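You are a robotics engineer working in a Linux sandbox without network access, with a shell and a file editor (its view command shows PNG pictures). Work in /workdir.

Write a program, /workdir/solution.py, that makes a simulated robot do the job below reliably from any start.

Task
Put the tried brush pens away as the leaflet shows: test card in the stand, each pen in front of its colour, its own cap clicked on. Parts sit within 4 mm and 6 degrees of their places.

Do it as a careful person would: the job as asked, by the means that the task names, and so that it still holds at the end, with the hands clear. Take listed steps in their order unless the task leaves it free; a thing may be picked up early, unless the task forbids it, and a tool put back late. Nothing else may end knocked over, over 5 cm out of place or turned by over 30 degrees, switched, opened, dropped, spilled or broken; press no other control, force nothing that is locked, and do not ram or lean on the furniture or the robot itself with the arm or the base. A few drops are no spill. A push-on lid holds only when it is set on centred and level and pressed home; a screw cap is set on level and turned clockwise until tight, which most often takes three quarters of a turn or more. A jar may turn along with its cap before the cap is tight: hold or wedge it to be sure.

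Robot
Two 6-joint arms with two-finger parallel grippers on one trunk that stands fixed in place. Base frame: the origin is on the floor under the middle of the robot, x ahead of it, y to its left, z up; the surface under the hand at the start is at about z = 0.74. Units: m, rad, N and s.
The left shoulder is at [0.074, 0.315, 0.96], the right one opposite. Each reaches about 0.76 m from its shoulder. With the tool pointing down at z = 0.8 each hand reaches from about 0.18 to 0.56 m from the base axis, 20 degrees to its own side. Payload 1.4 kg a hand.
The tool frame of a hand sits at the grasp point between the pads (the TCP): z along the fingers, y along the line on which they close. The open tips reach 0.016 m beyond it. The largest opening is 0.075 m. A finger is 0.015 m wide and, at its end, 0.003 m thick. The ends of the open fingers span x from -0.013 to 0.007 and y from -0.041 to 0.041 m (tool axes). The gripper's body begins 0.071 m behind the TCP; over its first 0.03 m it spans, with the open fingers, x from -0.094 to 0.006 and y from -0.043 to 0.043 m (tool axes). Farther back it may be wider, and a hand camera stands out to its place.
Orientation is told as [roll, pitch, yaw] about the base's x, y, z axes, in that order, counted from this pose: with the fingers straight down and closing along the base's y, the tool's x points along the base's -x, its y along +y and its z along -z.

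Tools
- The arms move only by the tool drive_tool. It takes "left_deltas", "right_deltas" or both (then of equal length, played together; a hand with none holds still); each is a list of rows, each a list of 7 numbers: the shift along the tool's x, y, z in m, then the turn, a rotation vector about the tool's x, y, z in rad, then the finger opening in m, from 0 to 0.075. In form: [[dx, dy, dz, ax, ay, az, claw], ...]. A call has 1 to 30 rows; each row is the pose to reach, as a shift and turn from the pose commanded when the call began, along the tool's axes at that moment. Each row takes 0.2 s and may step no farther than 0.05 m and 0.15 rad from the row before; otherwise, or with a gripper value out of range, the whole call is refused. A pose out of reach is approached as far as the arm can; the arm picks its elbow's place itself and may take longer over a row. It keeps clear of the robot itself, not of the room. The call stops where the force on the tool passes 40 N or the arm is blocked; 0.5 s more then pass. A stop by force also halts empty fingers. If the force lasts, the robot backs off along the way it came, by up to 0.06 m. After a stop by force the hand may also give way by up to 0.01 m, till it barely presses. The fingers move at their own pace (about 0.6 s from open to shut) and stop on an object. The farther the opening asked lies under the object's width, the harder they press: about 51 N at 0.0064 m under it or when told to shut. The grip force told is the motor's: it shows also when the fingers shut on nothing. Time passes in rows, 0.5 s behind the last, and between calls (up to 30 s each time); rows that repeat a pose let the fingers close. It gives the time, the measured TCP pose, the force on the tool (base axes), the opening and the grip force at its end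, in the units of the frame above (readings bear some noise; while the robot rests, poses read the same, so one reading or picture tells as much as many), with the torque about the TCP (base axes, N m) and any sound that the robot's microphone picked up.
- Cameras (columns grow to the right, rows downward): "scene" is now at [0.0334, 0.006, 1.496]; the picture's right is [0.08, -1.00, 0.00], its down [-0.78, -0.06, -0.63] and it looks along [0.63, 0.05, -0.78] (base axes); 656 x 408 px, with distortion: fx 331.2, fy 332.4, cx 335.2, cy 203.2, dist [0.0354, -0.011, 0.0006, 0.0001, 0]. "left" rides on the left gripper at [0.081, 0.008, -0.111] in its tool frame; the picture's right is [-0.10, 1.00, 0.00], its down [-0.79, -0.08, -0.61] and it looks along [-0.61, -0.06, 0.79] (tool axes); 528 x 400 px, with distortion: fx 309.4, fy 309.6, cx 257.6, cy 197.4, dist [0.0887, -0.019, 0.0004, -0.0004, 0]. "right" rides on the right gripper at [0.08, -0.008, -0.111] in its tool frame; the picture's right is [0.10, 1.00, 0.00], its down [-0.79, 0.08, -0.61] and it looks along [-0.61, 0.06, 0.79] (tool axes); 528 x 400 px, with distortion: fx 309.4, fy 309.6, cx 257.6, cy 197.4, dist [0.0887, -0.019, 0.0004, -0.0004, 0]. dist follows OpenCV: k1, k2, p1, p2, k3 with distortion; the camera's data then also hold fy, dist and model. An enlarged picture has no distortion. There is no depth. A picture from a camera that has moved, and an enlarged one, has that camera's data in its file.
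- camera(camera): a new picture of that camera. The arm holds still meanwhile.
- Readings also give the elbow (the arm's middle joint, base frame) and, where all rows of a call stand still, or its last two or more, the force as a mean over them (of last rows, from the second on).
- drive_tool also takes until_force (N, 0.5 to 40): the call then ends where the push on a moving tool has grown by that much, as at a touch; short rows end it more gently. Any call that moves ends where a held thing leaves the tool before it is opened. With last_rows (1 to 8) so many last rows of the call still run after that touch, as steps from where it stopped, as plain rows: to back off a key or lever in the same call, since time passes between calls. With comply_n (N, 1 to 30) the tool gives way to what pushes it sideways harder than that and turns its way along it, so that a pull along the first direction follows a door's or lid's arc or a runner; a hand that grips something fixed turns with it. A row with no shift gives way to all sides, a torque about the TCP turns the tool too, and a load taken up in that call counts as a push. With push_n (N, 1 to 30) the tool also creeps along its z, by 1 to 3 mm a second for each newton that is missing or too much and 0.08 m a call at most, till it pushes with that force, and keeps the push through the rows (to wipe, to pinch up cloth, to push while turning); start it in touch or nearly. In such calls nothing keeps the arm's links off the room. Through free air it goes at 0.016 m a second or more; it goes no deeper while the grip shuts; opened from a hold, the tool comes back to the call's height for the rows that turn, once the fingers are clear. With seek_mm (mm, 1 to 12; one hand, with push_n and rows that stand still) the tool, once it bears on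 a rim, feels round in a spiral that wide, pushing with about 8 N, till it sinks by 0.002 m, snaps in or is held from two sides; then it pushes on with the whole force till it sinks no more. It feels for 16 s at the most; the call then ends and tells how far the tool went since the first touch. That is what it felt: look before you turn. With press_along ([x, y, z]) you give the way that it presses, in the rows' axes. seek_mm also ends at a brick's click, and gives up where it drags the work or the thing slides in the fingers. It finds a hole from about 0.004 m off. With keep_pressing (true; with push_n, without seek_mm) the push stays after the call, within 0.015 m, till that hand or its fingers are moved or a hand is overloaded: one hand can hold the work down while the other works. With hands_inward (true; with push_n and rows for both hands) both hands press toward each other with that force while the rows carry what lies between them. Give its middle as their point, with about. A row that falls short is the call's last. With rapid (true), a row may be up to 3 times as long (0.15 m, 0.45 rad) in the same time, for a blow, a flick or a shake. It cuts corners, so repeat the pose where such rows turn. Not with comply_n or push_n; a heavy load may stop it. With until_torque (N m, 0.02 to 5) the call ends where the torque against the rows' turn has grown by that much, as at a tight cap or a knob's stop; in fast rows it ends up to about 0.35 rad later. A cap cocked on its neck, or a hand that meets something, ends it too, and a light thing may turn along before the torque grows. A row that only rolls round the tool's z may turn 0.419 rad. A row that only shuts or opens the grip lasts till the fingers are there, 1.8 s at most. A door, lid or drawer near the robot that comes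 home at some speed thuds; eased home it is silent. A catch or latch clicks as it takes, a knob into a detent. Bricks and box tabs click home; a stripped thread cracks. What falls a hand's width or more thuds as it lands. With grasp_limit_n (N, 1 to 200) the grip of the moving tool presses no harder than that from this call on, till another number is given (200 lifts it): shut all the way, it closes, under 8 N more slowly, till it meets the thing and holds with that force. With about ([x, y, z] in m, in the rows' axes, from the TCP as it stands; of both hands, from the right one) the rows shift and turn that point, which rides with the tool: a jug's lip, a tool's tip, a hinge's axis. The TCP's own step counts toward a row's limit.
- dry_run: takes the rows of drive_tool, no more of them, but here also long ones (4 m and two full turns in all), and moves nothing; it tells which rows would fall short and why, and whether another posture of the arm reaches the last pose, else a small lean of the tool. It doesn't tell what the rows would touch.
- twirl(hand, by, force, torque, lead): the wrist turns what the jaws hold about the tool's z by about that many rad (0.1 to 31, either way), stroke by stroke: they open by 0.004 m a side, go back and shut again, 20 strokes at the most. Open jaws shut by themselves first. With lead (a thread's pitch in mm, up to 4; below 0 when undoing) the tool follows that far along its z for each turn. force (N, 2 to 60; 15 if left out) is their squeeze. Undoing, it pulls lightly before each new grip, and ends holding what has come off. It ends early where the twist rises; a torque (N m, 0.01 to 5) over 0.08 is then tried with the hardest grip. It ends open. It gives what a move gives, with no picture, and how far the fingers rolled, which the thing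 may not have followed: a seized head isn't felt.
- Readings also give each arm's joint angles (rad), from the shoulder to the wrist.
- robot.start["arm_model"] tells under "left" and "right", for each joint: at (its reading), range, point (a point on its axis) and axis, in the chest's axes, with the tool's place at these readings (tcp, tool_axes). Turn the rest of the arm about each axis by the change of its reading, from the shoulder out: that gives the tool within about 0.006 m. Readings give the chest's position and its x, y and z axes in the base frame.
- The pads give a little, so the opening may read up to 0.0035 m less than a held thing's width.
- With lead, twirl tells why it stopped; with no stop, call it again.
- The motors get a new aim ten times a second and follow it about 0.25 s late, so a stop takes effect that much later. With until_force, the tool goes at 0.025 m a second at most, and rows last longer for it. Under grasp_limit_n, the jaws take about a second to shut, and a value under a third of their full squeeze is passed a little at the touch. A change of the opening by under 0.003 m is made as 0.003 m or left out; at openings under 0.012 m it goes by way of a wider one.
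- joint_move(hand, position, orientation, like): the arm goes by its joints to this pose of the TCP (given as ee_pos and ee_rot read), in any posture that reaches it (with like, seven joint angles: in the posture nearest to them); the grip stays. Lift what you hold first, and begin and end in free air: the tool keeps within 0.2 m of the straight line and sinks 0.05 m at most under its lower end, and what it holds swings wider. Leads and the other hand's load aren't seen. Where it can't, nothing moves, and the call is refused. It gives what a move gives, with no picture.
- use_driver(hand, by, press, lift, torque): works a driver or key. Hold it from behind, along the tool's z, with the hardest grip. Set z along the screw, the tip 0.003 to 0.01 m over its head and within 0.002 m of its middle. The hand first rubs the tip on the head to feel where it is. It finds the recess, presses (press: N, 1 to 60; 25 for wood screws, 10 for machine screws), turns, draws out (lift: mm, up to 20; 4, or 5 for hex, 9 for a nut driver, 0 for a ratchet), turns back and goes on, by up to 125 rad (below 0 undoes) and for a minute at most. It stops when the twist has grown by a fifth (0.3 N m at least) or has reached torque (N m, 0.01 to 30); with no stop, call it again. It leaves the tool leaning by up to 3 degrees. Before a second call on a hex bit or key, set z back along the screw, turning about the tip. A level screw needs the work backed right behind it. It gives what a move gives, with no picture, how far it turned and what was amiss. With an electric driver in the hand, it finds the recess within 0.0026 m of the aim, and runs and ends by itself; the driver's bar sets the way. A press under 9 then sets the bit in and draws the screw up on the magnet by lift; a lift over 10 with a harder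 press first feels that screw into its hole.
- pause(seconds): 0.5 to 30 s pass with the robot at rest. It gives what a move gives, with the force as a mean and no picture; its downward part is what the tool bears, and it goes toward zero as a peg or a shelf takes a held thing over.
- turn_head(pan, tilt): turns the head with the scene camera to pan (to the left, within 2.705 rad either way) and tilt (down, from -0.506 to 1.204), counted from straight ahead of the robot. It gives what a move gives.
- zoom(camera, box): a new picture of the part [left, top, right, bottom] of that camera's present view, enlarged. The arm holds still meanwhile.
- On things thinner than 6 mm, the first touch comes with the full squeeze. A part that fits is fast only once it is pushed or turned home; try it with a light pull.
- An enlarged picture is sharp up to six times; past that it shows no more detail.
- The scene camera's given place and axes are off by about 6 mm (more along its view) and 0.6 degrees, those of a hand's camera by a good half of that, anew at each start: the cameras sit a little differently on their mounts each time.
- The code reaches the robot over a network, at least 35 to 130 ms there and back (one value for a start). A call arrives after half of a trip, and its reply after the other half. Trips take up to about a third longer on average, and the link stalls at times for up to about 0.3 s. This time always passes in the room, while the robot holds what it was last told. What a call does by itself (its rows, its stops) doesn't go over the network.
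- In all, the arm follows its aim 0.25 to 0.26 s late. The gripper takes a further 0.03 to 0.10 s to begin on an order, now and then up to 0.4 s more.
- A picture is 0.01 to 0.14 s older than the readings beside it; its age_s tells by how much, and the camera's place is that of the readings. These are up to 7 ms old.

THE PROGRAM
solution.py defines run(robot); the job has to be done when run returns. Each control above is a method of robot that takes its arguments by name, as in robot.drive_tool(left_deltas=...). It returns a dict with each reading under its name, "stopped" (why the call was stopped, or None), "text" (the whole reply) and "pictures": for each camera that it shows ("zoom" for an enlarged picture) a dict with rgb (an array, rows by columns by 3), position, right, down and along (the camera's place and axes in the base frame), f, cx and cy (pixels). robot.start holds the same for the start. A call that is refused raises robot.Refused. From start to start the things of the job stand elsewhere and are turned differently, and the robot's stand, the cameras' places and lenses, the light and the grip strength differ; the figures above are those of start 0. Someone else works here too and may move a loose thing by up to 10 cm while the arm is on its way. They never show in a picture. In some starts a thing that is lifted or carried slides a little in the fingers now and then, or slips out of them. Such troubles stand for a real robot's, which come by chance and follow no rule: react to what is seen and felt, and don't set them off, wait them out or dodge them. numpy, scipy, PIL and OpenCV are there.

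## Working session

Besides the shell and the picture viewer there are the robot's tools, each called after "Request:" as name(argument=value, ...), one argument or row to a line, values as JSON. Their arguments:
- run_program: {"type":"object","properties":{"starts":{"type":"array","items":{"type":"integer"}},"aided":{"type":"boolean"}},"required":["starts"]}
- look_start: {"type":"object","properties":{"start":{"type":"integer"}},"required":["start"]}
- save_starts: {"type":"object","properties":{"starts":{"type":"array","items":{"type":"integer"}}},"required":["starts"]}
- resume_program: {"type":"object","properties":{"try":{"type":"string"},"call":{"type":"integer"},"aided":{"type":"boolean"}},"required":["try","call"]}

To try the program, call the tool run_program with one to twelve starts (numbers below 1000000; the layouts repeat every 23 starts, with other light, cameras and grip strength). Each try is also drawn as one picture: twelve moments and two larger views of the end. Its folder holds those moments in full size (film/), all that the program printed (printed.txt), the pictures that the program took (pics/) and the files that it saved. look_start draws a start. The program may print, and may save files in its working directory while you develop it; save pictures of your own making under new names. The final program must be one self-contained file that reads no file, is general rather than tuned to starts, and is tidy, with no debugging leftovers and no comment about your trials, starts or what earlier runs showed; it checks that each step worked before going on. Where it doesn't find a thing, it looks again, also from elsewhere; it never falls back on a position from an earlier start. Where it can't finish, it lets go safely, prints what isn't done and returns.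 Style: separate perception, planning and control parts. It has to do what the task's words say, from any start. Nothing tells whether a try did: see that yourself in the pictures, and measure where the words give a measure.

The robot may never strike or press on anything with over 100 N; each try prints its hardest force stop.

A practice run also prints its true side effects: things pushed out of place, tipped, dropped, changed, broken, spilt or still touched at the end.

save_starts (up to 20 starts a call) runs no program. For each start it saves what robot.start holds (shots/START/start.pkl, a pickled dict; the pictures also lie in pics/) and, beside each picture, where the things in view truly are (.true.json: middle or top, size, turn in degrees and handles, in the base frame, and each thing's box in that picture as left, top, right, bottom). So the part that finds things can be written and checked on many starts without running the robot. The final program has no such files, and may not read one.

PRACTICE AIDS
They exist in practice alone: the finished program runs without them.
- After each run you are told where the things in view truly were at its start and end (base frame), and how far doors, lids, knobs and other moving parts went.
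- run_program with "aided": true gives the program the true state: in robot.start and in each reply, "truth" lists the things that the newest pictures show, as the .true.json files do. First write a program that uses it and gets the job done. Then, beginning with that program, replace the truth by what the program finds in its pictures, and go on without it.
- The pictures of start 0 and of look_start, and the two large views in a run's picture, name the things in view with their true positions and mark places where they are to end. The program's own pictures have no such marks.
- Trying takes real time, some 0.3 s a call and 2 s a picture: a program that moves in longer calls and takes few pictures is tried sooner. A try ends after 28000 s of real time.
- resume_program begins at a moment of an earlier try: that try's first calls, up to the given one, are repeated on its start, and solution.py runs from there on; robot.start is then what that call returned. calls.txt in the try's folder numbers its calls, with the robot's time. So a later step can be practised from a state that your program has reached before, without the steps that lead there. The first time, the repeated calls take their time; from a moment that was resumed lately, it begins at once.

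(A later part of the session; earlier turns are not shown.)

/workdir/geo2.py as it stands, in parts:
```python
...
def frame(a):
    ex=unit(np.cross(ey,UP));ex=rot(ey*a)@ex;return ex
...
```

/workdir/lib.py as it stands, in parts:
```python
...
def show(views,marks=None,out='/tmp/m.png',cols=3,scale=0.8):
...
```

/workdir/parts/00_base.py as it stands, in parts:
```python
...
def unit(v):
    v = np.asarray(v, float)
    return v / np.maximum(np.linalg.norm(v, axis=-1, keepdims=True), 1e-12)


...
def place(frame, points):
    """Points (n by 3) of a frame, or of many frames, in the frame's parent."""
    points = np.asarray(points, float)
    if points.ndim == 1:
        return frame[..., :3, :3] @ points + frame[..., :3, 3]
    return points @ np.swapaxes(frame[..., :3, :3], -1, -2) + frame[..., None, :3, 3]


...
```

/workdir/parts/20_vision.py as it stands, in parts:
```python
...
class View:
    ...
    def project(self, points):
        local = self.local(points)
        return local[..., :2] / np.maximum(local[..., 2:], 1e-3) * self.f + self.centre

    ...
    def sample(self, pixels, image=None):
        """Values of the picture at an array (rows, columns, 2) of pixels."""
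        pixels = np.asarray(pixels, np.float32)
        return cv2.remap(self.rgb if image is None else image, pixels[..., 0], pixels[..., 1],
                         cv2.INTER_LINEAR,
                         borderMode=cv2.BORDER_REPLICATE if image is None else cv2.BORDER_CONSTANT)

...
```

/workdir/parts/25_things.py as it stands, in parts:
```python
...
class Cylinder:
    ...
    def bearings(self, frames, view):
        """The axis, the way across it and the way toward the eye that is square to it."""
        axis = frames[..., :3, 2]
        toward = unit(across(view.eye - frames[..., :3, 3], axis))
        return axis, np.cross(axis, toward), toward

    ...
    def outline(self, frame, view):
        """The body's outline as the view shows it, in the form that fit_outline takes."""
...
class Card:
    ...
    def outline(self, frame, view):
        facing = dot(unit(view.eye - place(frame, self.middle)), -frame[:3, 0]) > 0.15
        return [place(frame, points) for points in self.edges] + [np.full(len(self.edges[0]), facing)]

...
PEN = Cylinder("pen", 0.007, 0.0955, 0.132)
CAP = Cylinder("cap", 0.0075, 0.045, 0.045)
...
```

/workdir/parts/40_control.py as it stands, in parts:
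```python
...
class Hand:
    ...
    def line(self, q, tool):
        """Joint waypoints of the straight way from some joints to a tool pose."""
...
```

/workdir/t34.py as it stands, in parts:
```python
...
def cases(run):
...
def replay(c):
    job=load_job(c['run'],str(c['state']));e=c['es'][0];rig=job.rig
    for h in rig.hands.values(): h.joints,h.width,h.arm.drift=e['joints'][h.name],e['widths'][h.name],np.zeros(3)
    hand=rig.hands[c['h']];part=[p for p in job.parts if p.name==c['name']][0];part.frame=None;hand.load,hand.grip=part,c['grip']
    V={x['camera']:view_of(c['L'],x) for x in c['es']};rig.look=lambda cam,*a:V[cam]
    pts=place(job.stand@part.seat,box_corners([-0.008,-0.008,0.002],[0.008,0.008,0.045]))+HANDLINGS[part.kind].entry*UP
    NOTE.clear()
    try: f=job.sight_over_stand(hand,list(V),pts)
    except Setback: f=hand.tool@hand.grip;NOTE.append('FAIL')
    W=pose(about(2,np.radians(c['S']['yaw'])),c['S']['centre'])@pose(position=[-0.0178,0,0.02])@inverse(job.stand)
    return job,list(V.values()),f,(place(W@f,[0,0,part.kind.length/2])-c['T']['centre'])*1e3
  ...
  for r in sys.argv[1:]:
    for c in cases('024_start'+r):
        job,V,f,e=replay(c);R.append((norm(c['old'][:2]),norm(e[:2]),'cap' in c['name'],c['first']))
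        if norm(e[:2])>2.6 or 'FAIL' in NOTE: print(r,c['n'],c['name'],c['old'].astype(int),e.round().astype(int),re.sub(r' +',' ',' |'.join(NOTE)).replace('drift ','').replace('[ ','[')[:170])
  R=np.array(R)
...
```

```bash
cd /workdir; cat >> lib.py <<'EOF'
mm=lambda v:(np.asarray(v)*1e3).round(1)
NOTE=[]
def note(*a): NOTE.append(' '.join(map(str,a)))
def desc(*a): return ''
def off(*a): return ''
EOF
sed -i '3,7d' t34.py; time OMP_NUM_THREADS=1 python3 t34.py 480 463 477 475
```

```text
480 197 red pen [ 2 -1  1] [126 -83   1]  left [0. 0. 1.8] 3.28 7.19 | right [1. -1.5 0. ] 1.36 1.56 | held r1.4:44/66 s0.5:0/0 l0.3:67/79 1 [-0.2 -0.3 -2. -1. 5.9 1.7] 
480 243 orange pen [ 2 -1  1] [ 84 -45   2]  left [1.8 -0.3 0. ] 7.70 8.00 | right [-0.9 1.5 3.6] 1.78 2.34 | held r1.4:47/67 s0.6:0/0 l0.3:48/80 3 [1.3 -0.7 0.5 -3. -2.1 5.3] 
480 288 yellow pen [2 0 1] [42 -2  1]  left [-5.7 -0. 5.4] 0.50 5.91 | right [-1.6 -0.9 1.8] 2.42 2.76 | held r1.8:48/67 s0.6:0/0 l0.3:58/80 1 [-0.1 0.5 1.4 -4.4 -3.6 7.3] 
480 298 yellow pen [ 3 -2  0] [41  0  1]  left [-3.4 -4.6 3.6] 0.53 5.12 | right [-2.4 0.7 0. ] 2.67 2.90 | held r1.8:48/65 s0.6:0/0 l0.3:59/79 1 [0.1 0. 0.7 -4.9 -3.3 8.3] 
480 308 yellow pen [ 3 -2  1] [ 36 -15   0]  left [-5.1 1.7 5.4] 1.08 5.84 | right [1.7 -3.2 1.8] 2.26 2.51 | held r1.8:46/69 s0.6:0/0 l0.3:57/81 1 [2.4 0.1 1. -5.2 -5.6 8.7] 
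480 318 yellow pen [ 3 -3  0] [41 -9  0]  left [-2.8 -2.9 3.6] 1.17 5.34 | right [1.7 -3.2 -1.8] 2.45 2.65 | held r1.8:50/65 s0.5:0/0 l0.3:57/79 1 [1.1 -0.5 -0.2 -5.3 -1.2 9. ] 
480 328 yellow pen [ 3 -2  0] [ 35 -15  -1]  left [-2.8 -2.9 3.6] 1.83 5.93 | right [1.7 -3.2 0. ] 2.23 2.59 | held r1.8:46/68 s0.5:0/0 l0.3:56/79 1 [0.8 -0.2 0.3 -5.3 -1.7 8.9] 
480 338 yellow pen [ 2 -1  1] [41 -8  1]  left [-2.8 -2.9 3.6] 1.36 5.87 | right [-2.4 0.7 1.8] 2.47 2.54 | held r1.8:49/66 s0.6:0/0 l0.3:54/77 1 [0. -0.5 -0.7 -5.1 -1.8 8.7] 
480 348 yellow pen [ 2 -1  1] [ 37 -13   1]  left [-2.8 -2.9 3.6] 1.66 5.97 | right [-1.6 -0.9 0. ] 2.20 2.66 | held r1.8:44/66 s0.6:0/0 l0.3:54/77 1 [-0.6 0.2 0.8 -4.5 -2. 7.6] 
480 359 yellow pen [ 4 -2  0] [39 -8  0]  left [-2.8 -2.9 3.6] 1.13 5.78 | right [-2.4 0.7 0. ] 2.50 2.68 | held r1.8:45/67 s0.5:0/0 l0.3:56/79 1 [0.4 -0.5 -0.4 -5.1 0.8 8.6] 
480 373 yellow pen [ 2 -2  1] [43 -4  2]  left [-3.7 6.7 3.6] 6.66 6.89 | right [-0.9 1.6 3.6] 1.98 2.27 | held r1.8:46/67 s0.5:0/0 l0.3:65/80 1 [1.2 -0.2 -0. -4.7 6.9 8. ] 
480 416 green pen [2 0 2] [ 2 40  2]  left [-3.5 1. 1.8] 3.59 4.95 | right [-2.4 0.9 3.6] 3.17 3.70 | held r0.4:59/75 s0.3:0/0 l0.3:65/80 1 [0. 0.6 0.4 -4.6 0.5 4.5] 
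480 460 blue pen [1 1 2] [-39  81   2]  left [-3.3 5.6 5.4] 2.73 4.50 | right [-2.3 1. 3.6] 3.36 4.32 | held r0.3:47/73 s0.4:26/26 l0.3:63/78 1 [-0.6 0.7 0.9 -1.2 6.8 1. ] 
480 504 purple pen [1 0 2] [-79 123   2]  left [2.4 0.7 1.8] 2.35 3.38 | right [-2.8 2.9 3.6] 2.47 2.91 | held r0.4:44/76 s0.5:28/32 l0.3:68/81 1 [-0.1 -0.1 -0.2 5.5 -5.5 -5.5] 
480 534 red cap [-12 -16   6] [ 133 -121    3]  right [0.9 -1.6 1.8] 0.68 0.89 | left [14.5 19.7 -1.8] -0.65 1.67 | held l1.4:40/47 s1.0:26/31 r2.5:36/42 1 [0.9 -0. 1.3 -0.2 -2.8 0.3] 
480 550 red cap [-10 -13   6] [ 123 -118    2]  right [-1.6 -0.9 1.8] 0.76 0.86 | left [12.8 14.6 -5.4] -0.65 1.70 | held l1.4:42/48 s1.0:23/23 r2.5:29/36 1 [-0.8 0.5 -0.9 -0.1 2.5 0.1] 
480 559 red cap [-10 -15   7] [ 121 -121    2]  right [1.6 0.9 0. ] 0.74 0.87 | left [13.4 16.3 -5.4] -0.62 1.49 | held l1.5:39/48 s1.0:23/25 r2.5:27/36 1 [-0.5 -0.1 -0.6 -0.1 7.5 0.2] 
480 574 red cap [-11 -16   5] [ 133 -122    2]  right [-2.5 0.6 1.8] 0.71 0.84 | left [14.5 19.7 -1.8] -0.38 1.47 | held l2.0:43/46 s1.0:25/29 r2.5:36/42 1 [-0.3 -0.1 0.9 -0.1 -6.6 0.2] 
480 590 red cap [ -8 -13   5] [ 124 -119    1]  right [1.5 0.9 0. ] 0.83 0.95 | left [12.1 12.9 -5.4] -0.00 2.23 | held l2.0:46/48 s1.0:22/24 r2.5:29/36 1 [-0.7 -0.1 -1. 0. 1.5 -0.1] 
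480 608 red cap [ -9 -14   6] [ 133 -116    1]  right [1.5 0.9 0. ] 0.82 0.89 | left [13.3 16.3 -5.4] 0.06 2.01 | held l1.4:43/47 s1.0:23/26 r2.5:34/38 1 [-0.6 0.6 -0.1 -0.4 -1.8 0.6] 
480 624 red cap [-12 -20   7] [ 131 -117   14]  right [0. 0. 1.8] 0.70 0.89 | left [5.3 15.3 7.2] -0.46 1.29 | held l2.3:44/48 s1.0:25/25 r2.5:18/44 1 [0.4 1. -0.7 -0.5 11.4 0.8] 
480 641 red cap [ -9 -12   5] [ 124 -117    2]  right [0.6 2.5 0. ] 0.75 0.89 | left [12.8 14.6 -3.6] -0.19 2.04 | held l1.5:42/47 s1.0:24/24 r2.5:31/37 1 [-0.5 0.2 -0.8 -0.3 4.9 0.4] 
480 661 red cap [-13  -6   7] [ 129 -115    1]  right [0. 0. 1.8] 1.14 1.20 | left [14. 17.9 -3.6] -0.97 1.82 | held l1.4:40/47 s1.0:24/29 r0.7:26/38 1 [0.2 0. 0.8 -0.3 0.4 0.5] 
480 671 red cap [-2 -6  3] [ 122 -110    0]  right [1. 2.3 0. ] 0.80 0.90 | left [1.8 5.1 -1.8] 0.85 1.12 | held l2.3:42/47 s1.0:0/0 r2.1:37/39 1 [0.7 -0.1 0.7 -1. 11.7 1.8] 
480 702 orange cap [1 0 0] [ 85 -41   0]  left [-0.9 3.9 0. ] 4.35 5.33 | right [0. 0. 1.8] 0.96 1.24 | held r2.3:40/48 s1.0:0/0 l1.3:31/33 1 [0.2 0. -0.8 0. 1.1 -0.1] 
480 745 yellow cap [-1  1  0] [39 -6 -2]  left [3.4 12.3 0. ] -1.12 2.13 | right [1.6 0.9 0. ] 1.31 1.45 | held r2.3:43/45 s1.1:0/0 l1.2:35/40 1 [0.5 1. 1.3 -1.2 -11.5 1.8] 
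480 779 green cap [-1  5  3] [-14  34  -1]  left [0.8 13.1 0. ] 0.04 0.26 | right [7.9 -4.2 -5.4] 0.92 2.64 | held r2.3:36/40 s1.0:0/0 l2.1:28/28 1 [-0.6 0.1 -0.9 -0.9 -1. 0.9] 
480 812 purple cap [ 2 -2 -1] [-84 122  -1]  left [-3.9 -4.1 0. ] 0.08 0.14 | right [-2.3 1.2 1.8] 1.79 1.98 | held r2.3:43/46 s1.1:0/0 l2.6:35/37 1 [0.2 -0.3 -0.3 -1.1 -15.2 1.2] 
480 879 blue cap [-3  4  2] [-53  88   1]  left [2.9 2.8 1.8] 0.00 0.17 | right [2.6 -6.7 -3.6] 0.82 2.26 | held r2.3:27/32 s1.0:3/4 l2.2:20/24 1 [-1.8 1.2 -0.5 -0.5 -7.3 0.4] 
480 890 blue cap [1 1 1] [-56  68   1]  left [3.5 4.5 1.8] 0.00 0.19 | right [-1.7 -0.7 0. ] 1.77 1.88 | held r2.3:28/33 s1.0:0/0 l2.2:22/24 1 [-0.1 -0.2 0.1 0.1 1.9 -0.1] 
480 900 blue cap [0 1 0] [-58  64   1]  left [4.6 2.2 0. ] 0.00 0.19 | right [0.3 -5.7 -1.8] 1.68 1.75 | held r2.3:28/33 s1.0:0/0 l2.2:22/24 1 [-0.5 -0.3 0.1 -0.1 1.6 0.1] 
480 911 blue cap [0 0 1] [-57  67   0]  left [2.9 2.8 1.8] 0.00 0.21 | right [4. -0.4 0. ] 1.29 1.79 | held r2.3:28/32 s1.0:0/0 l2.2:21/23 1 [-1.2 -0. -0.2 -0.2 -3.6 0.2] 
480 921 blue cap [0 4 8] [-64  78  -1]  left [3.4 -1.2 0. ] 0.00 0.17 | right [2.6 -6.7 -9. ] 0.20 2.05 | held r2.3:21/26 s1.1:0/0 l1.2:17/19 1 [-2.5 -0.5 -1.2 -0.1 -4.1 0.2] 
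480 931 blue cap [1 0 2] [-45  77   1]  left [3.4 -1.2 0. ] 0.00 0.14 | right [-2.3 1. 0. ] 1.82 2.12 | held r2.3:27/31 s1.1:0/0 l1.2:21/24 1 [-1.5 0.2 0.1 0. -8.3 -0. ] 
480 942 blue cap [1 1 1] [-61  64   1]  left [2.8 -2.9 5.4] 0.00 0.14 | right [-1. -2.3 -1.8] 1.36 1.51 | held r2.3:28/32 s1.0:0/0 l1.2:22/24 1 [-1.2 -0.1 0. -0.1 -2.9 0.1] 
480 953 blue cap [1 0 1] [-54  72   1]  left [2.3 1.1 1.8] 0.00 0.17 | right [0. 0. -1.8] 1.97 2.02 | held r2.3:26/31 s1.0:0/0 l1.2:23/25 1 [-0.8 0.3 0.5 -0.4 -5.1 0.3] 
480 966 blue cap [ 2 -2 -1] [-42  82  -1]  left [0.7 1.6 1.8] -0.12 0.91 | right [0. 0. 0.] 2.52 2.52 | held r2.3:26/31 s1.0:1/1 l2.1:20/23 1 [-1.2 -1.1 -0.3 0.3 0. -0.1] 
480 977 blue cap [ 2 -1  0] [-46  76   0]  left [0.7 1.6 1.8] 0.31 0.89 | right [-0.7 1.7 0. ] 2.26 2.34 | held r2.3:27/31 s1.0:1/1 l2.1:22/24 1 [-0.9 -0.7 -0.1 0.1 -9. -0.1] 
480 988 blue cap [ 2 -1  0] [-47  70   0]  left [-0.2 4. 3.6] 0.46 0.88 | right [1. 2.3 -3.6] 2.23 2.30 | held r2.3:27/32 s1.0:0/1 l2.1:22/24 1 [-0.8 0.1 -0.2 -0.2 0.3 0.2] 
463 213 red pen [-1  1  4] [124 -85   3]  left [2.1 3.4 1.8] 0.64 2.56 | right [0. 0. -7.2] 1.48 1.81 | held r1.8:45/60 s0.4:5/5 l0.3:63/74 1 [1.5 -0.3 2.1 -0.9 4.8 1.7] 
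463 293 orange pen [0 1 2] [ 74 -50   2]  left [-7.1 1.3 0. ] 1.65 6.90 | right [4. 0.6 -1.8] 2.24 2.64 | held r1.4:49/72 s0.4:0/0 l0.3:47/84 3 [3.2 -1.3 3.6 -0.2 -9.8 0.7] 
463 338 yellow pen [-7 -2  5] [40 -6  4]  left [4. 10.2 1.8] 0.68 6.04 | right [3.1 1.9 0. ] 1.85 2.35 | held r1.8:39/62 s0.5:0/0 l0.3:59/83 1 [5.1 -0.1 3.5 -1.6 7.2 2.8] 
463 349 yellow pen [ 1 -1  1] [ 34 -16   3]  left [4. 10.2 1.8] 0.71 7.30 | right [2.1 3.4 -3.6] 1.85 2.22 | held r1.8:39/64 s0.5:0/0 l0.3:32/41 1 [2.5 -0.2 1.7 -1.7 1.6 2.9] 
463 405 green pen [-2 -1  4] [-6 31  2]  left [0.4 11.4 1.8] 0.61 4.71 | right [5.6 1. -5.4] 3.10 3.61 | held r0.5:49/68 s0.3:41/47 l0.3:65/73 1 [-2. -0.2 0.4 -1.5 -1.1 1.5] 
463 413 green pen [1 0 3] [-10  23   3]  left [4.2 6.1 -1.8] 0.51 4.96 | right [3.3 -2.3 0. ] 2.65 2.96 | held r1.8:50/73 s0.3:39/40 l0.3:30/36 1 [-0.3 1.5 6.2 -3.4 7.9 3. ] 
463 465 blue pen [-9  0  5] [-50  69   2]  left [2.7 12.4 3.6] 0.27 4.19 | right [2.5 3.2 1.8] 2.49 3.10 | held r1.8:44/75 s0.3:15/15 l0.3:46/56 1 [-0.1 -1.8 4.9 -0.4 6.9 0.7] 
463 475 blue pen [-3  0  3] [-59  63   2]  left [2.7 12.4 3.6] -0.25 4.36 | right [-3.2 2.5 0. ] 2.41 2.76 | held r1.8:55/77 s0.3:6/6 l0.3:29/34 1 [-3.5 -1.6 7.8 -1. 5.7 1.3] 
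463 486 blue pen [-8  1  5] [-51  73   3]  left [2.7 12.4 3.6] 0.23 4.04 | right [4.9 2.3 0. ] 2.04 2.95 | held r1.8:51/73 s0.3:0/0 l0.3:46/53 1 [0.4 -0.4 1.3 -1.8 12.3 2. ] 
463 496 blue pen [0 0 2] [-54  61   2]  left [1. 13.1 3.6] -0.15 4.27 | right [-1.5 3.3 1.8] 2.49 2.62 | held r1.8:51/75 s0.3:19/19 l0.3:32/35 1 [-1.5 0.7 5.5 -0.8 8.1 0.7] 
463 549 purple pen [-6  1  4] [-91 115   2]  left [4.5 9.8 1.8] 0.39 3.43 | right [5. 2. 1.8] 1.89 2.61 | held r1.8:47/73 s0.4:30/34 l0.3:49/60 1 [-2.2 -1.3 1.6 -1.2 3.7 1.4] 
463 559 purple pen [-2  0  4] [-103  106    2]  left [4.5 9.8 1.8] -0.08 3.51 | right [1.7 0.7 -1.8] 2.01 2.22 | held r1.8:49/75 s0.4:25/25 l0.3:29/34 1 [-6.6 -0.7 1.7 0.1 6.3 0.1] 
463 569 purple pen [-6  0  6] [-96 111   2]  left [2.9 10.6 1.8] 0.06 3.32 | right [0. 0. -1.8] 2.06 2.40 | held r0.5:56/73 s0.5:20/25 l0.4:20/45 1 [-5.9 -0.8 2.7 -1.4 -14.1 1.5] 
463 579 purple pen [-6  0  4] [-95 106   3]  left [2.9 10.6 1.8] -0.02 3.45 | right [2.7 3. 3.6] 1.61 2.30 | held r1.8:51/74 s0.4:18/27 l0.3:30/39 1 [-2.3 -2.2 3.8 0.1 10.3 0.2] 
463 589 purple pen [-7  1  3] [-99 108   2]  left [2.9 10.6 1.8] -0.08 3.49 | right [1.7 0.7 0. ] 1.94 2.34 | held r1.4:55/75 s0.4:30/34 l0.3:32/37 1 [-4.9 -0.7 3.1 -1.3 10.5 1.4] 
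463 599 purple pen [1 0 2] [-99 110   2]  left [2.9 10.6 1.8] -0.12 3.53 | right [1.7 0.7 0. ] 2.05 2.39 | held r1.8:54/75 s0.4:22/24 l0.3:34/38 1 [-5.2 -1.6 3.4 0.9 11.2 -0.6] 
463 610 purple pen [-7  0  6] [-87 120   1]  left [2.9 10.6 1.8] 0.65 3.31 | right [5. 2. -1.8] 2.20 2.53 | held r1.8:54/73 s0.5:23/27 l0.4:67/77 1 [-4.3 -1.3 -0.6 -0.4 16.4 0.6] 
463 620 purple pen [0 0 3] [-99 108   2]  left [1.3 11.3 1.8] -0.04 3.35 | right [1.7 0.7 1.8] 2.15 2.31 | held r1.4:55/75 s0.4:34/38 l0.3:30/37 1 [-4.2 -0.5 5. -0.4 22. 0.5] 
463 652 red cap [-1 12  2] [117 -66   1]  right [6.1 -9.1 1.8] -0.03 0.49 | left [-7.6 -12.8 -3.6] -0.45 2.35 | held l1.9:36/44 s1.1:12/16 r0.8:33/36 1 [-0.5 -0.5 -0.5 1.8 2. -1.8] 
463 660 red cap [-7  0  1] [116 -72   0]  right [6.1 -9.1 1.8] -0.03 0.43 | left [-11.4 -13.5 -7.2] -0.36 1.94 | held l1.9:41/50 s1.1:10/14 r0.8:28/33 1 [-0.4 0.7 -1.3 1.3 10.7 -1.4] 
463 669 red cap [ 9  1 -3] [ 94 -69   1]  right [-0.5 -5.1 0. ] 1.40 1.81 | left [-9. -4.7 -5.4] -0.52 5.04 | held l1.6:42/44 s1.0:20/21 r2.5:32/37 1 [-1.8 1.7 -1.4 -0.6 7.1 0.4] 
463 678 red cap [ -7  -1 -10] [120 -57   6]  right [6. -9.2 0. ] -0.12 0.07 | left [-14.3 -16.4 0. ] -0.58 1.64 | held l2.3:42/44 s1.1:18/18 r2.8:37/39 1 [-2. 0.5 -1.3 -1.2 8.6 1.1] 
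463 684 red cap [1 3 1] [ 111 -105    3]  right [0.8 2.4 0. ] 0.33 0.40 | left [-7.1 -5.6 1.8] 0.65 1.57 | held l2.3:37/44 s1.0:0/0 r2.6:36/40 1 [0.6 0.1 0.1 -0.6 4.3 0.6] 
463 694 red cap [-2  0  3] [120 -70   1]  right [0. 0. 1.8] 0.11 0.15 | left [-12.7 -11.3 -1.8] -0.48 1.98 | held l2.3:42/44 s1.1:3/22 r2.9:34/36 1 [-0.2 0.6 -0.1 -2.2 8. 2.2] 
463 703 red cap [0 1 5] [118 -97   1]  right [0. 0. 1.8] 0.12 0.14 | left [-10.2 -10.3 -1.8] -0.07 1.81 | held l2.3:41/44 s1.1:1/12 r2.9:35/37 1 [0.5 0.6 0.3 -2.3 13. 2.3] 
463 712 red cap [2 1 3] [118 -96   2]  right [-2.3 1.1 0. ] 0.13 0.23 | left [-5.9 -7.7 1.8] 0.12 1.75 | held l2.3:42/44 s1.1:0/9 r2.9:36/38 1 [-0. 0.2 0.1 -2.2 11.2 2.3] 
463 745 orange cap [1 5 6] [ 75 -40   4]  right [-1.1 -2.3 3.6] 0.04 0.27 | left [1.5 -6.3 -3.6] 0.76 2.60 | held l2.3:35/46 s1.0:16/16 r2.2:33/38 1 [-1.5 0.7 0.2 0.9 -18.6 -1. ] 
463 756 orange cap [0 1 7] [ 70 -51   4]  right [-3.4 -1.2 3.6] -0.00 0.19 | left [3.8 -5.3 -3.6] 0.47 2.36 | held l2.3:31/41 s1.0:8/9 r2.7:34/41 1 [-0.9 0.2 1.4 0.4 -16.4 -0.4] 
463 791 yellow cap [0 2 1] [37 -2  1]  right [5.7 -9.4 5.4] 0.13 0.44 | left [0.2 -4. -1.8] 2.82 2.90 | held l2.3:37/42 s1.1:0/0 r2.1:24/33 1 [-1.4 -0.1 0. -1. 15. 1. ] 
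463 851 green cap [1 1 5] [-12  40  -1]  right [1.4 -3.3 1.8] 1.33 2.68 | left [-3.3 -6.4 -5.4] 0.39 2.89 | held l2.3:31/42 s1.0:4/17 r2.1:26/34 1 [-2.1 0.6 2.7 -0.5 -0.7 0.3] 
463 862 green cap [-1 -1  1] [-16  30   0]  right [2.4 -0.9 -1.8] 1.72 3.00 | left [4.8 -2.5 -3.6] 1.95 2.61 | held l2.3:31/42 s1.0:8/8 r1.3:28/33 1 [-4.4 0.7 0.1 -0.4 -15. 0.3] 
463 873 green cap [0 0 5] [-15  36  -3]  right [0.5 -5.7 0. ] 1.59 2.93 | left [4. -0.1 -5.4] 2.16 2.94 | held l2.3:23/34 s1.0:1/7 r2.1:30/38 1 [-0.8 -1.3 3.1 0.3 -6.7 -0.1] 
463 1129 purple cap [ 3 -4  2] [-82 121  -1]  left [0.4 10.5 -1.8] 0.11 1.05 | right [-2.3 1. -1.8] 1.42 3.83 | held r2.0:43/46 s1.0:0/0 l2.1:39/44 1 [-0.7 0.4 0.8 -0.2 6. 0.1] 
463 1140 purple cap [ 0 -2  6] [-86 113   1]  left [2. 3. 1.8] 0.40 0.99 | right [-5.4 -6. -5.4] 0.64 3.63 | held r1.5:42/48 s1.0:0/0 l2.5:35/39 1 [-1.1 0.2 0.5 -0.2 16.1 0.1] 
463 1194 blue cap [0 0 3] [-64  66   3]  right [2. -8.8 0. ] 0.95 3.67 | left [0. 0. -3.6] 0.49 0.52 | held l2.3:38/40 s1.1:0/0 r2.1:36/51 2 [-9.8 -0.8 13.2 0.9 -9.7 -1.3] 
463 1237 blue cap [-1  0  4] [-51  75  -2]  right [3.7 -10.3 0. ] -0.42 2.12 | left [4. -0.3 -5.4] 0.75 1.12 | held l2.3:29/36 s1.1:0/0 r2.1:26/30 1 [-0.5 -0.6 2.3 0.1 -12.3 -0.1] 
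477 194 red pen [ 1 -1  1] [123 -89   1]  left [3.4 -3.8 0. ] 2.72 4.63 | right [0. 0. 3.6] 1.32 1.55 | held r1.8:46/61 s2.9:0/0 l0.3:56/75 1 [-0.3 -0.4 0.3 -0.7 18.5 1.4] 
477 238 orange pen [ 2 -2  1] [ 81 -51   1]  left [1.8 -0.3 1.8] 3.67 6.86 | right [2.5 -0.3 3.6] 1.79 2.08 | held r1.4:44/61 s0.5:0/0 l0.3:49/78 1 [1.5 -0.1 1.4 -2.3 -4. 4. ] 
477 284 yellow pen [1 0 2] [39 -6  2]  left [-0.9 3.9 3.6] 3.88 6.26 | right [1. -1.5 1.8] 2.89 3.32 | held r1.8:56/68 s0.3:20/20 l0.3:61/76 1 [-0.9 1. -0.2 -1.6 3.3 1.5] 
477 331 green pen [ 1 -2  1] [-5 31  2]  left [0. 0. 1.8] 4.33 6.27 | right [3.7 4.3 0. ] 2.01 2.58 | held r1.8:52/73 s0.3:0/0 l0.3:65/78 1 [-2.1 -1. -1.6 -3.9 4.4 4. ] 
477 375 blue pen [ 1 -1  1] [-47  77   1]  left [-6.6 3. 3.6] 1.95 3.52 | right [1.6 0.8 3.6] 3.02 3.20 | held r1.8:53/73 s0.3:0/0 l0.3:63/78 1 [-3.8 -0.3 -0.7 -2.4 1.7 2.5] 
477 420 purple pen [ 1 -1  1] [-79 126   2]  left [-2.4 -0.8 3.6] 1.52 3.39 | right [-4.8 1.8 5.4] 1.84 2.80 | held r1.4:52/67 s0.6:18/18 l0.3:64/79 1 [1.5 0.6 0.6 -0.8 -1.2 0.7] 
477 447 red cap [ 2  6 -1] [126 -81  -1]  left [-2.8 -8.6 -3.6] 0.25 0.43 | held l2.3:44/46 s1.0:0/0 1 [-0.1 0. 0.2 0.3 2.6 -0.5] 
477 457 red cap [ 1  3 -1] [119 -89  -3]  left [-3.3 -4.6 -1.8] 0.00 0.22 | held l2.3:44/47 s1.1:0/0 1 [-0. 0. 0.1 -0.2 3.9 0.4] 
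477 466 red cap [1 4 0] [114 -92  -1]  left [-2.2 -6.9 -1.8] 0.00 0.22 | held l2.3:41/46 s1.1:0/0 1 [-0.1 0. 0.2 0.2 2.5 -0.3] 
477 475 red cap [2 4 0] [126 -93   0]  left [-5.6 -5.8 -3.6] 0.12 0.29 | held l2.3:43/46 s1.0:0/0 1 [-0.1 0. 0.2 -0. 2.5 0. ] 
477 484 red cap [ 0  4 -2] [122 -92  -2]  left [0.1 -5.7 0. ] 0.12 0.23 | held l2.3:42/46 s1.0:0/0 1 [-0. 0. 0.1 0.1 4.6 -0.2] 
477 517 orange cap [ 1 -1 -2] [ 83 -47  -1]  right [-6.6 3.3 1.8] 1.92 2.21 | left [-1.7 0.7 1.8] 2.10 2.80 | held l1.4:46/50 s3.2:5/5 r2.2:39/41 1 [0.3 0.8 -0.9 -1.3 -19.6 1.3] 
477 557 yellow cap [-2  2  0] [31 -7 -3]  left [-0.8 3.9 1.8] 3.44 4.00 | right [4.5 -3.4 -3.6] 1.71 2.30 | held r2.3:26/38 s1.0:0/0 l1.8:28/30 2 [-2.6 0.1 2. 0.1 175.8 -0.1] 
477 565 yellow cap [ 1  0 -1] [35  1 -5]  left [-0.4 -1.8 0. ] 3.19 3.68 | right [-0.9 -5. -5.4] 1.48 1.87 | held r2.3:32/38 s1.1:0/0 l1.7:16/24 1 [-1.1 -0.3 -0.6 -0.1 9.6 0.2] 
477 607 purple cap [ -6   0 -15] [-97 112  -1]  left [-2.8 5.9 -1.8] 0.77 0.84 | right [3.8 -4.2 -1.8] 1.45 6.18 | held r1.5:13/27 s1.0:3/13 l2.1:35/40 3 [-7.9 0.7 7.5 -0.3 335. 0.2] 
477 615 purple cap [ -6  -1 -14] [-101  119    4]  left [0. 0. -1.8] 0.69 0.79 | right [3.1 -2.6 -1.8] 1.89 6.18 | held r1.5:14/44 s1.0:5/20 l0.6:12/36 3 [3.7 0.1 16.3 -0.8 301.3 0.7] |FAIL
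477 623 purple cap [ -5  -2 -14] [-97 111   0]  left [-1.5 1. 0. ] 0.52 0.52 | right [4.7 -1.9 -1.8] 2.13 6.31 | held r1.7:15/28 s1.0:2/14 l0.7:31/33 3 [-6.7 -0.1 7. -0. 333. 0.1] 
477 631 purple cap [ -5   0 -15] [-100  117    0]  left [-2.9 2.1 -1.8] 0.23 0.72 | right [4.7 -1.9 -5.4] 2.10 6.23 | held r1.5:16/45 s1.0:1/31 l2.1:8/38 3 [15.4 0.2 1.9 0.4 -663. -0.1] |FAIL
477 674 blue cap [-2 -1  1] [-49  79  -2]  left [1.9 -6.2 -7.2] 0.59 0.84 | right [0.8 -1.6 -1.8] 1.90 2.17 | held r2.3:25/35 s1.0:0/1 l1.2:25/28 1 [0.7 0.6 1.2 0. 6.8 -0.1] 
477 684 blue cap [ 0 -2  0] [-54  70  -2]  left [0.7 -4. -5.4] 0.59 0.86 | right [-1.6 -0.8 -3.6] 1.54 2.06 | held r2.3:28/35 s1.0:0/0 l0.8:25/25 1 [-0.9 0.7 0.7 -0.1 -5.1 0.1] 
477 736 green cap [ 6 -1 -1] [-4 41  0]  right [-8.1 3.9 -1.8] 0.57 1.85 | left [-2.7 -4.7 -1.8] 2.54 2.71 | held l2.3:40/44 s1.0:10/10 r1.2:35/37 1 [-2.2 -1.4 -2.2 0.4 22.8 -0.2] 
477 786 purple cap [3 1 0] [-87 125  -2]  left [-1. 2.3 -3.6] 0.12 0.17 | right [-2.6 -3.1 -1.8] 1.52 1.87 | held r2.3:40/42 s1.1:1/4 l2.2:26/28 1 [-0.4 -0.6 -1.4 -0.3 -0.5 0.3] 
475 155 red pen [0 1 2] [122 -86   2]  left [-3.8 -1.4 0. ] 2.91 7.08 | right [1.2 -1.4 0. ] 1.44 1.72 | held r1.4:52/75 s4.1:0/0 l0.3:72/81 1 [-1.1 0.6 -1.2 -0.4 -4.5 0.5] 
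475 204 orange pen [1 0 2] [ 80 -41   2]  left [-1.8 0.3 1.8] 4.54 5.82 | right [-2.9 -2.2 3.6] 2.61 3.12 | held r0.3:69/77 s0.3:39/41 l0.3:50/81 1 [-1. -0.8 2.3 -4.6 -0.6 4.7] 
475 251 yellow pen [0 0 2] [40  1  2]  left [-3.1 2.5 3.6] 2.48 5.90 | right [-1.5 -1. 1.8] 4.32 4.55 | held r0.3:54/75 s0.3:0/0 l0.3:64/79 1 [-0.6 -0.1 -0.6 -3.7 0.5 3.6] 
475 293 green pen [1 0 2] [-4 37  2]  left [-4.6 -2.1 3.6] 0.80 4.89 | right [0.9 -1.5 0. ] 3.43 3.64 | held r0.4:49/75 s0.3:0/0 l0.3:65/77 1 [0. 0.3 -1.7 -4. 2.2 3.9] 
475 349 blue pen [ 1 -1  1] [-45  87   1]  left [-2.3 4.5 3.6] 3.14 4.05 | right [-1.6 -0.8 0. ] 4.55 4.69 | held r0.3:58/77 s0.3:0/0 l0.3:69/79 1 [0.3 -0.5 -0.2 -3.2 11.5 3.2] 
475 397 purple pen [1 0 1] [-84 123   1]  left [0.6 -2.5 1.8] 1.04 2.00 | right [-3.1 2.6 1.8] 3.29 3.71 | held r0.3:49/75 s0.5:22/23 l0.3:61/78 1 [-1. -1.3 1.4 2.1 5.9 -1.6] 
475 431 orange cap [3 1 1] [ 85 -43   0]  right [0.5 -4. 0. ] 1.92 2.20 | left [-2.3 -1. 0. ] 1.33 3.41 | held l1.3:44/53 s1.0:12/27 r2.5:35/41 1 [-0. 0.7 -2.3 2.4 18.2 -2.6] 
475 464 yellow cap [3 1 2] [44  8 -5]  right [-1. -6.4 -3.6] 2.73 3.29 | left [-5.6 -3.3 -7.2] 0.15 5.59 | held l1.4:39/42 s1.0:9/33 r2.1:30/36 1 [0.5 0.8 0. 1.7 23. -1. ] 
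475 473 yellow cap [2 1 2] [30 -2 -3]  right [-1.8 -4.8 -3.6] 3.07 3.29 | left [-0.8 -1.6 -5.4] 2.61 5.22 | held l1.5:41/44 s1.0:11/27 r2.5:33/38 1 [-0.8 0.2 0.1 5.3 32.5 -3. ] 
475 482 yellow cap [2 1 2] [27 -3  1]  right [-0.1 -4. 1.8] 3.04 3.47 | left [1.6 -0.8 0. ] 4.64 5.36 | held l1.4:37/40 s1.0:19/20 r0.7:30/36 1 [-2.9 -0.1 0.4 1.3 31.3 -0.7] 
475 513 green cap [2 0 3] [-7 42  2]  left [1.1 5.6 1.8] -0.40 1.25 | right [0.3 -4. 0. ] 2.25 3.03 | held r1.3:38/41 s1.1:4/18 l2.5:30/33 1 [-0.2 -1.5 -0.8 0.3 -11.8 -0.1] 
475 547 blue cap [2 0 2] [-48  76   2]  left [3.5 2. -3.6] 0.56 1.43 | right [0.8 -1.6 0. ] 2.08 2.67 | held r1.3:39/41 s1.0:17/19 l2.5:31/37 1 [-1.1 -1.6 -0.5 0.3 -17. -0.1] 
475 594 red cap [0 1 5] [118 -84   4]  right [-2.2 -6.1 1.8] 0.80 1.06 | left [2.4 -4.5 -3.6] 4.79 5.63 | held l1.9:41/52 s1.1:22/29 r2.1:41/43 1 [0.7 0.5 -1.9 0.2 -23.4 -0.1] 
475 646 purple cap [1 0 6] [-88 128   0]  right [2.3 7.7 -9. ] 2.77 3.79 | left [1.9 -3.6 -9. ] 0.77 1.54 | held l2.3:36/45 s1.0:6/15 r1.5:40/40 1 [-1.5 0.2 1.3 1. -5.7 -1. ] 
pen first 24 old [1.4 2.2 7.1] new [ 90.1 149.1 150.7]
pen later 20 old [3.3 6.  7.1] new [ 62.6 146.7 147.8]
cap first 26 old [ 2.8  5.1 10.6] new [ 93.9 148.2 154.3]
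cap later 41 old [ 3.2  9.1 18. ] new [138.7 164.1 175.7]
real	0m59.617s
user	0m53.979s
sys	0m1.953s
```

```bash
cd /workdir; sed -i "s/np.radians(c\['S'\]\['yaw'\])/np.radians((c['S']['yaw']+45)%90-45)/; s/if norm(e\[:2\])>2.6 or 'FAIL' in NOTE: print/if (norm(e[:2])>LIM or 'FAIL' in NOTE) and (K:=K+1)<14: print/; s/^  R=\[\]/  R=[];K=0;LIM=float(os.environ.get('LIM',3.5))/" t34.py
cat > a.py <<'EOF'
from t34 import *
import lib
VV=[];MM=[]
for r,ns in (('480',(534,745,879)),('463',(745,851)),('475',(464,))):
  for c in cases('024_start'+r):
    if c['n'] in ns:
        job,V,f,e=replay(c);print(r,c['n'],e.round(1),c['S']['yaw'])
        pen=[p for p in job.pens if p.colour==c['name'].split()[0]][0]
        for v in V:
            if v.camera!='scene': VV.append(v);MM.append((pen.frame,f))
show(VV,lambda k,v:[(PEN.outline(MM[k][0],v)[0],(0,255,0)),(CAP.outline(MM[k][1],v)[0],(0,255,255))],cols=4,scale=0.7)
EOF
OMP_NUM_THREADS=1 python3 a.py
```

```text
480 534 [4.6 1.  2.6] -90.0
480 745 [ 1.3  1.9 -1.5] -90.0
480 879 [-0.1 -0.6  0.6] -90.0
463 745 [ 1.4 -0.3  4.2] -90.0
463 851 [ 2.1 -0.3 -0.7] -90.0
475 464 [ 1.3 -0.7 -5. ] -90.0
```

View /tmp/m.png

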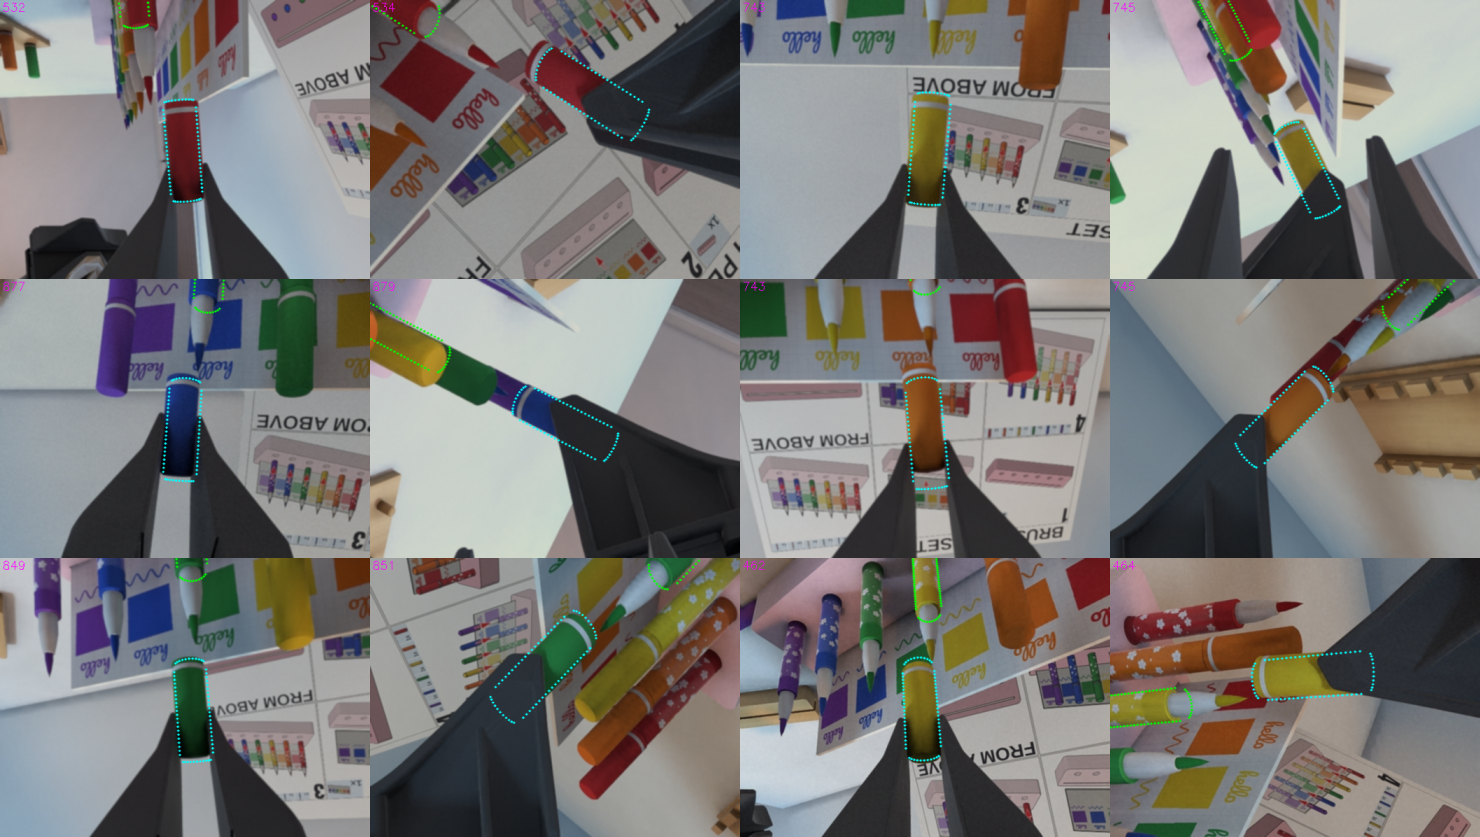

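```bash
cd /workdir; cat > a.py <<'EOF'
from t34 import *
ims=[]
for r,ns in (('475',(431,464,513,547,594,646)),('463',(851,))):
  for c in cases('024_start'+r):
    if c['n'] in ns:
        job,V,f,e=replay(c)
        pen=[p for p in job.pens if p.colour==c['name'].split()[0]][0];v=V[-1]
        ax,side,tw=PEN.bearings(pen.frame,v)
        z=np.arange(0.140,0.080,-0.0001)[:,None,None];s=np.arange(-0.01,0.01,0.0001)[None,:,None]
        im=np.ascontiguousarray((v.sample(v.project(pen.frame[:3,3]+z*ax+s*side))*300).clip(0,255).astype('u1'))
        for zz in range(85,140,5): cv2.line(im,(0,(140-zz)*10),(12,(140-zz)*10),(255,0,255));cv2.putText(im,str(zz),(14,(140-zz)*10+4),0,0.35,(255,0,255))
        cv2.line(im,(100,0),(100,40),(255,0,255));ims.append(im);print(round(float(np.degrees(np.arcsin(unit(v.eye-place(pen.frame,[0,0,.12]))[2])))),end=' ')
cv2.imwrite('/tmp/m.png',np.hstack(ims)[...,::-1])
EOF
OMP_NUM_THREADS=1 python3 a.py
```

```text
27 28 28 28 29 27 29 
```

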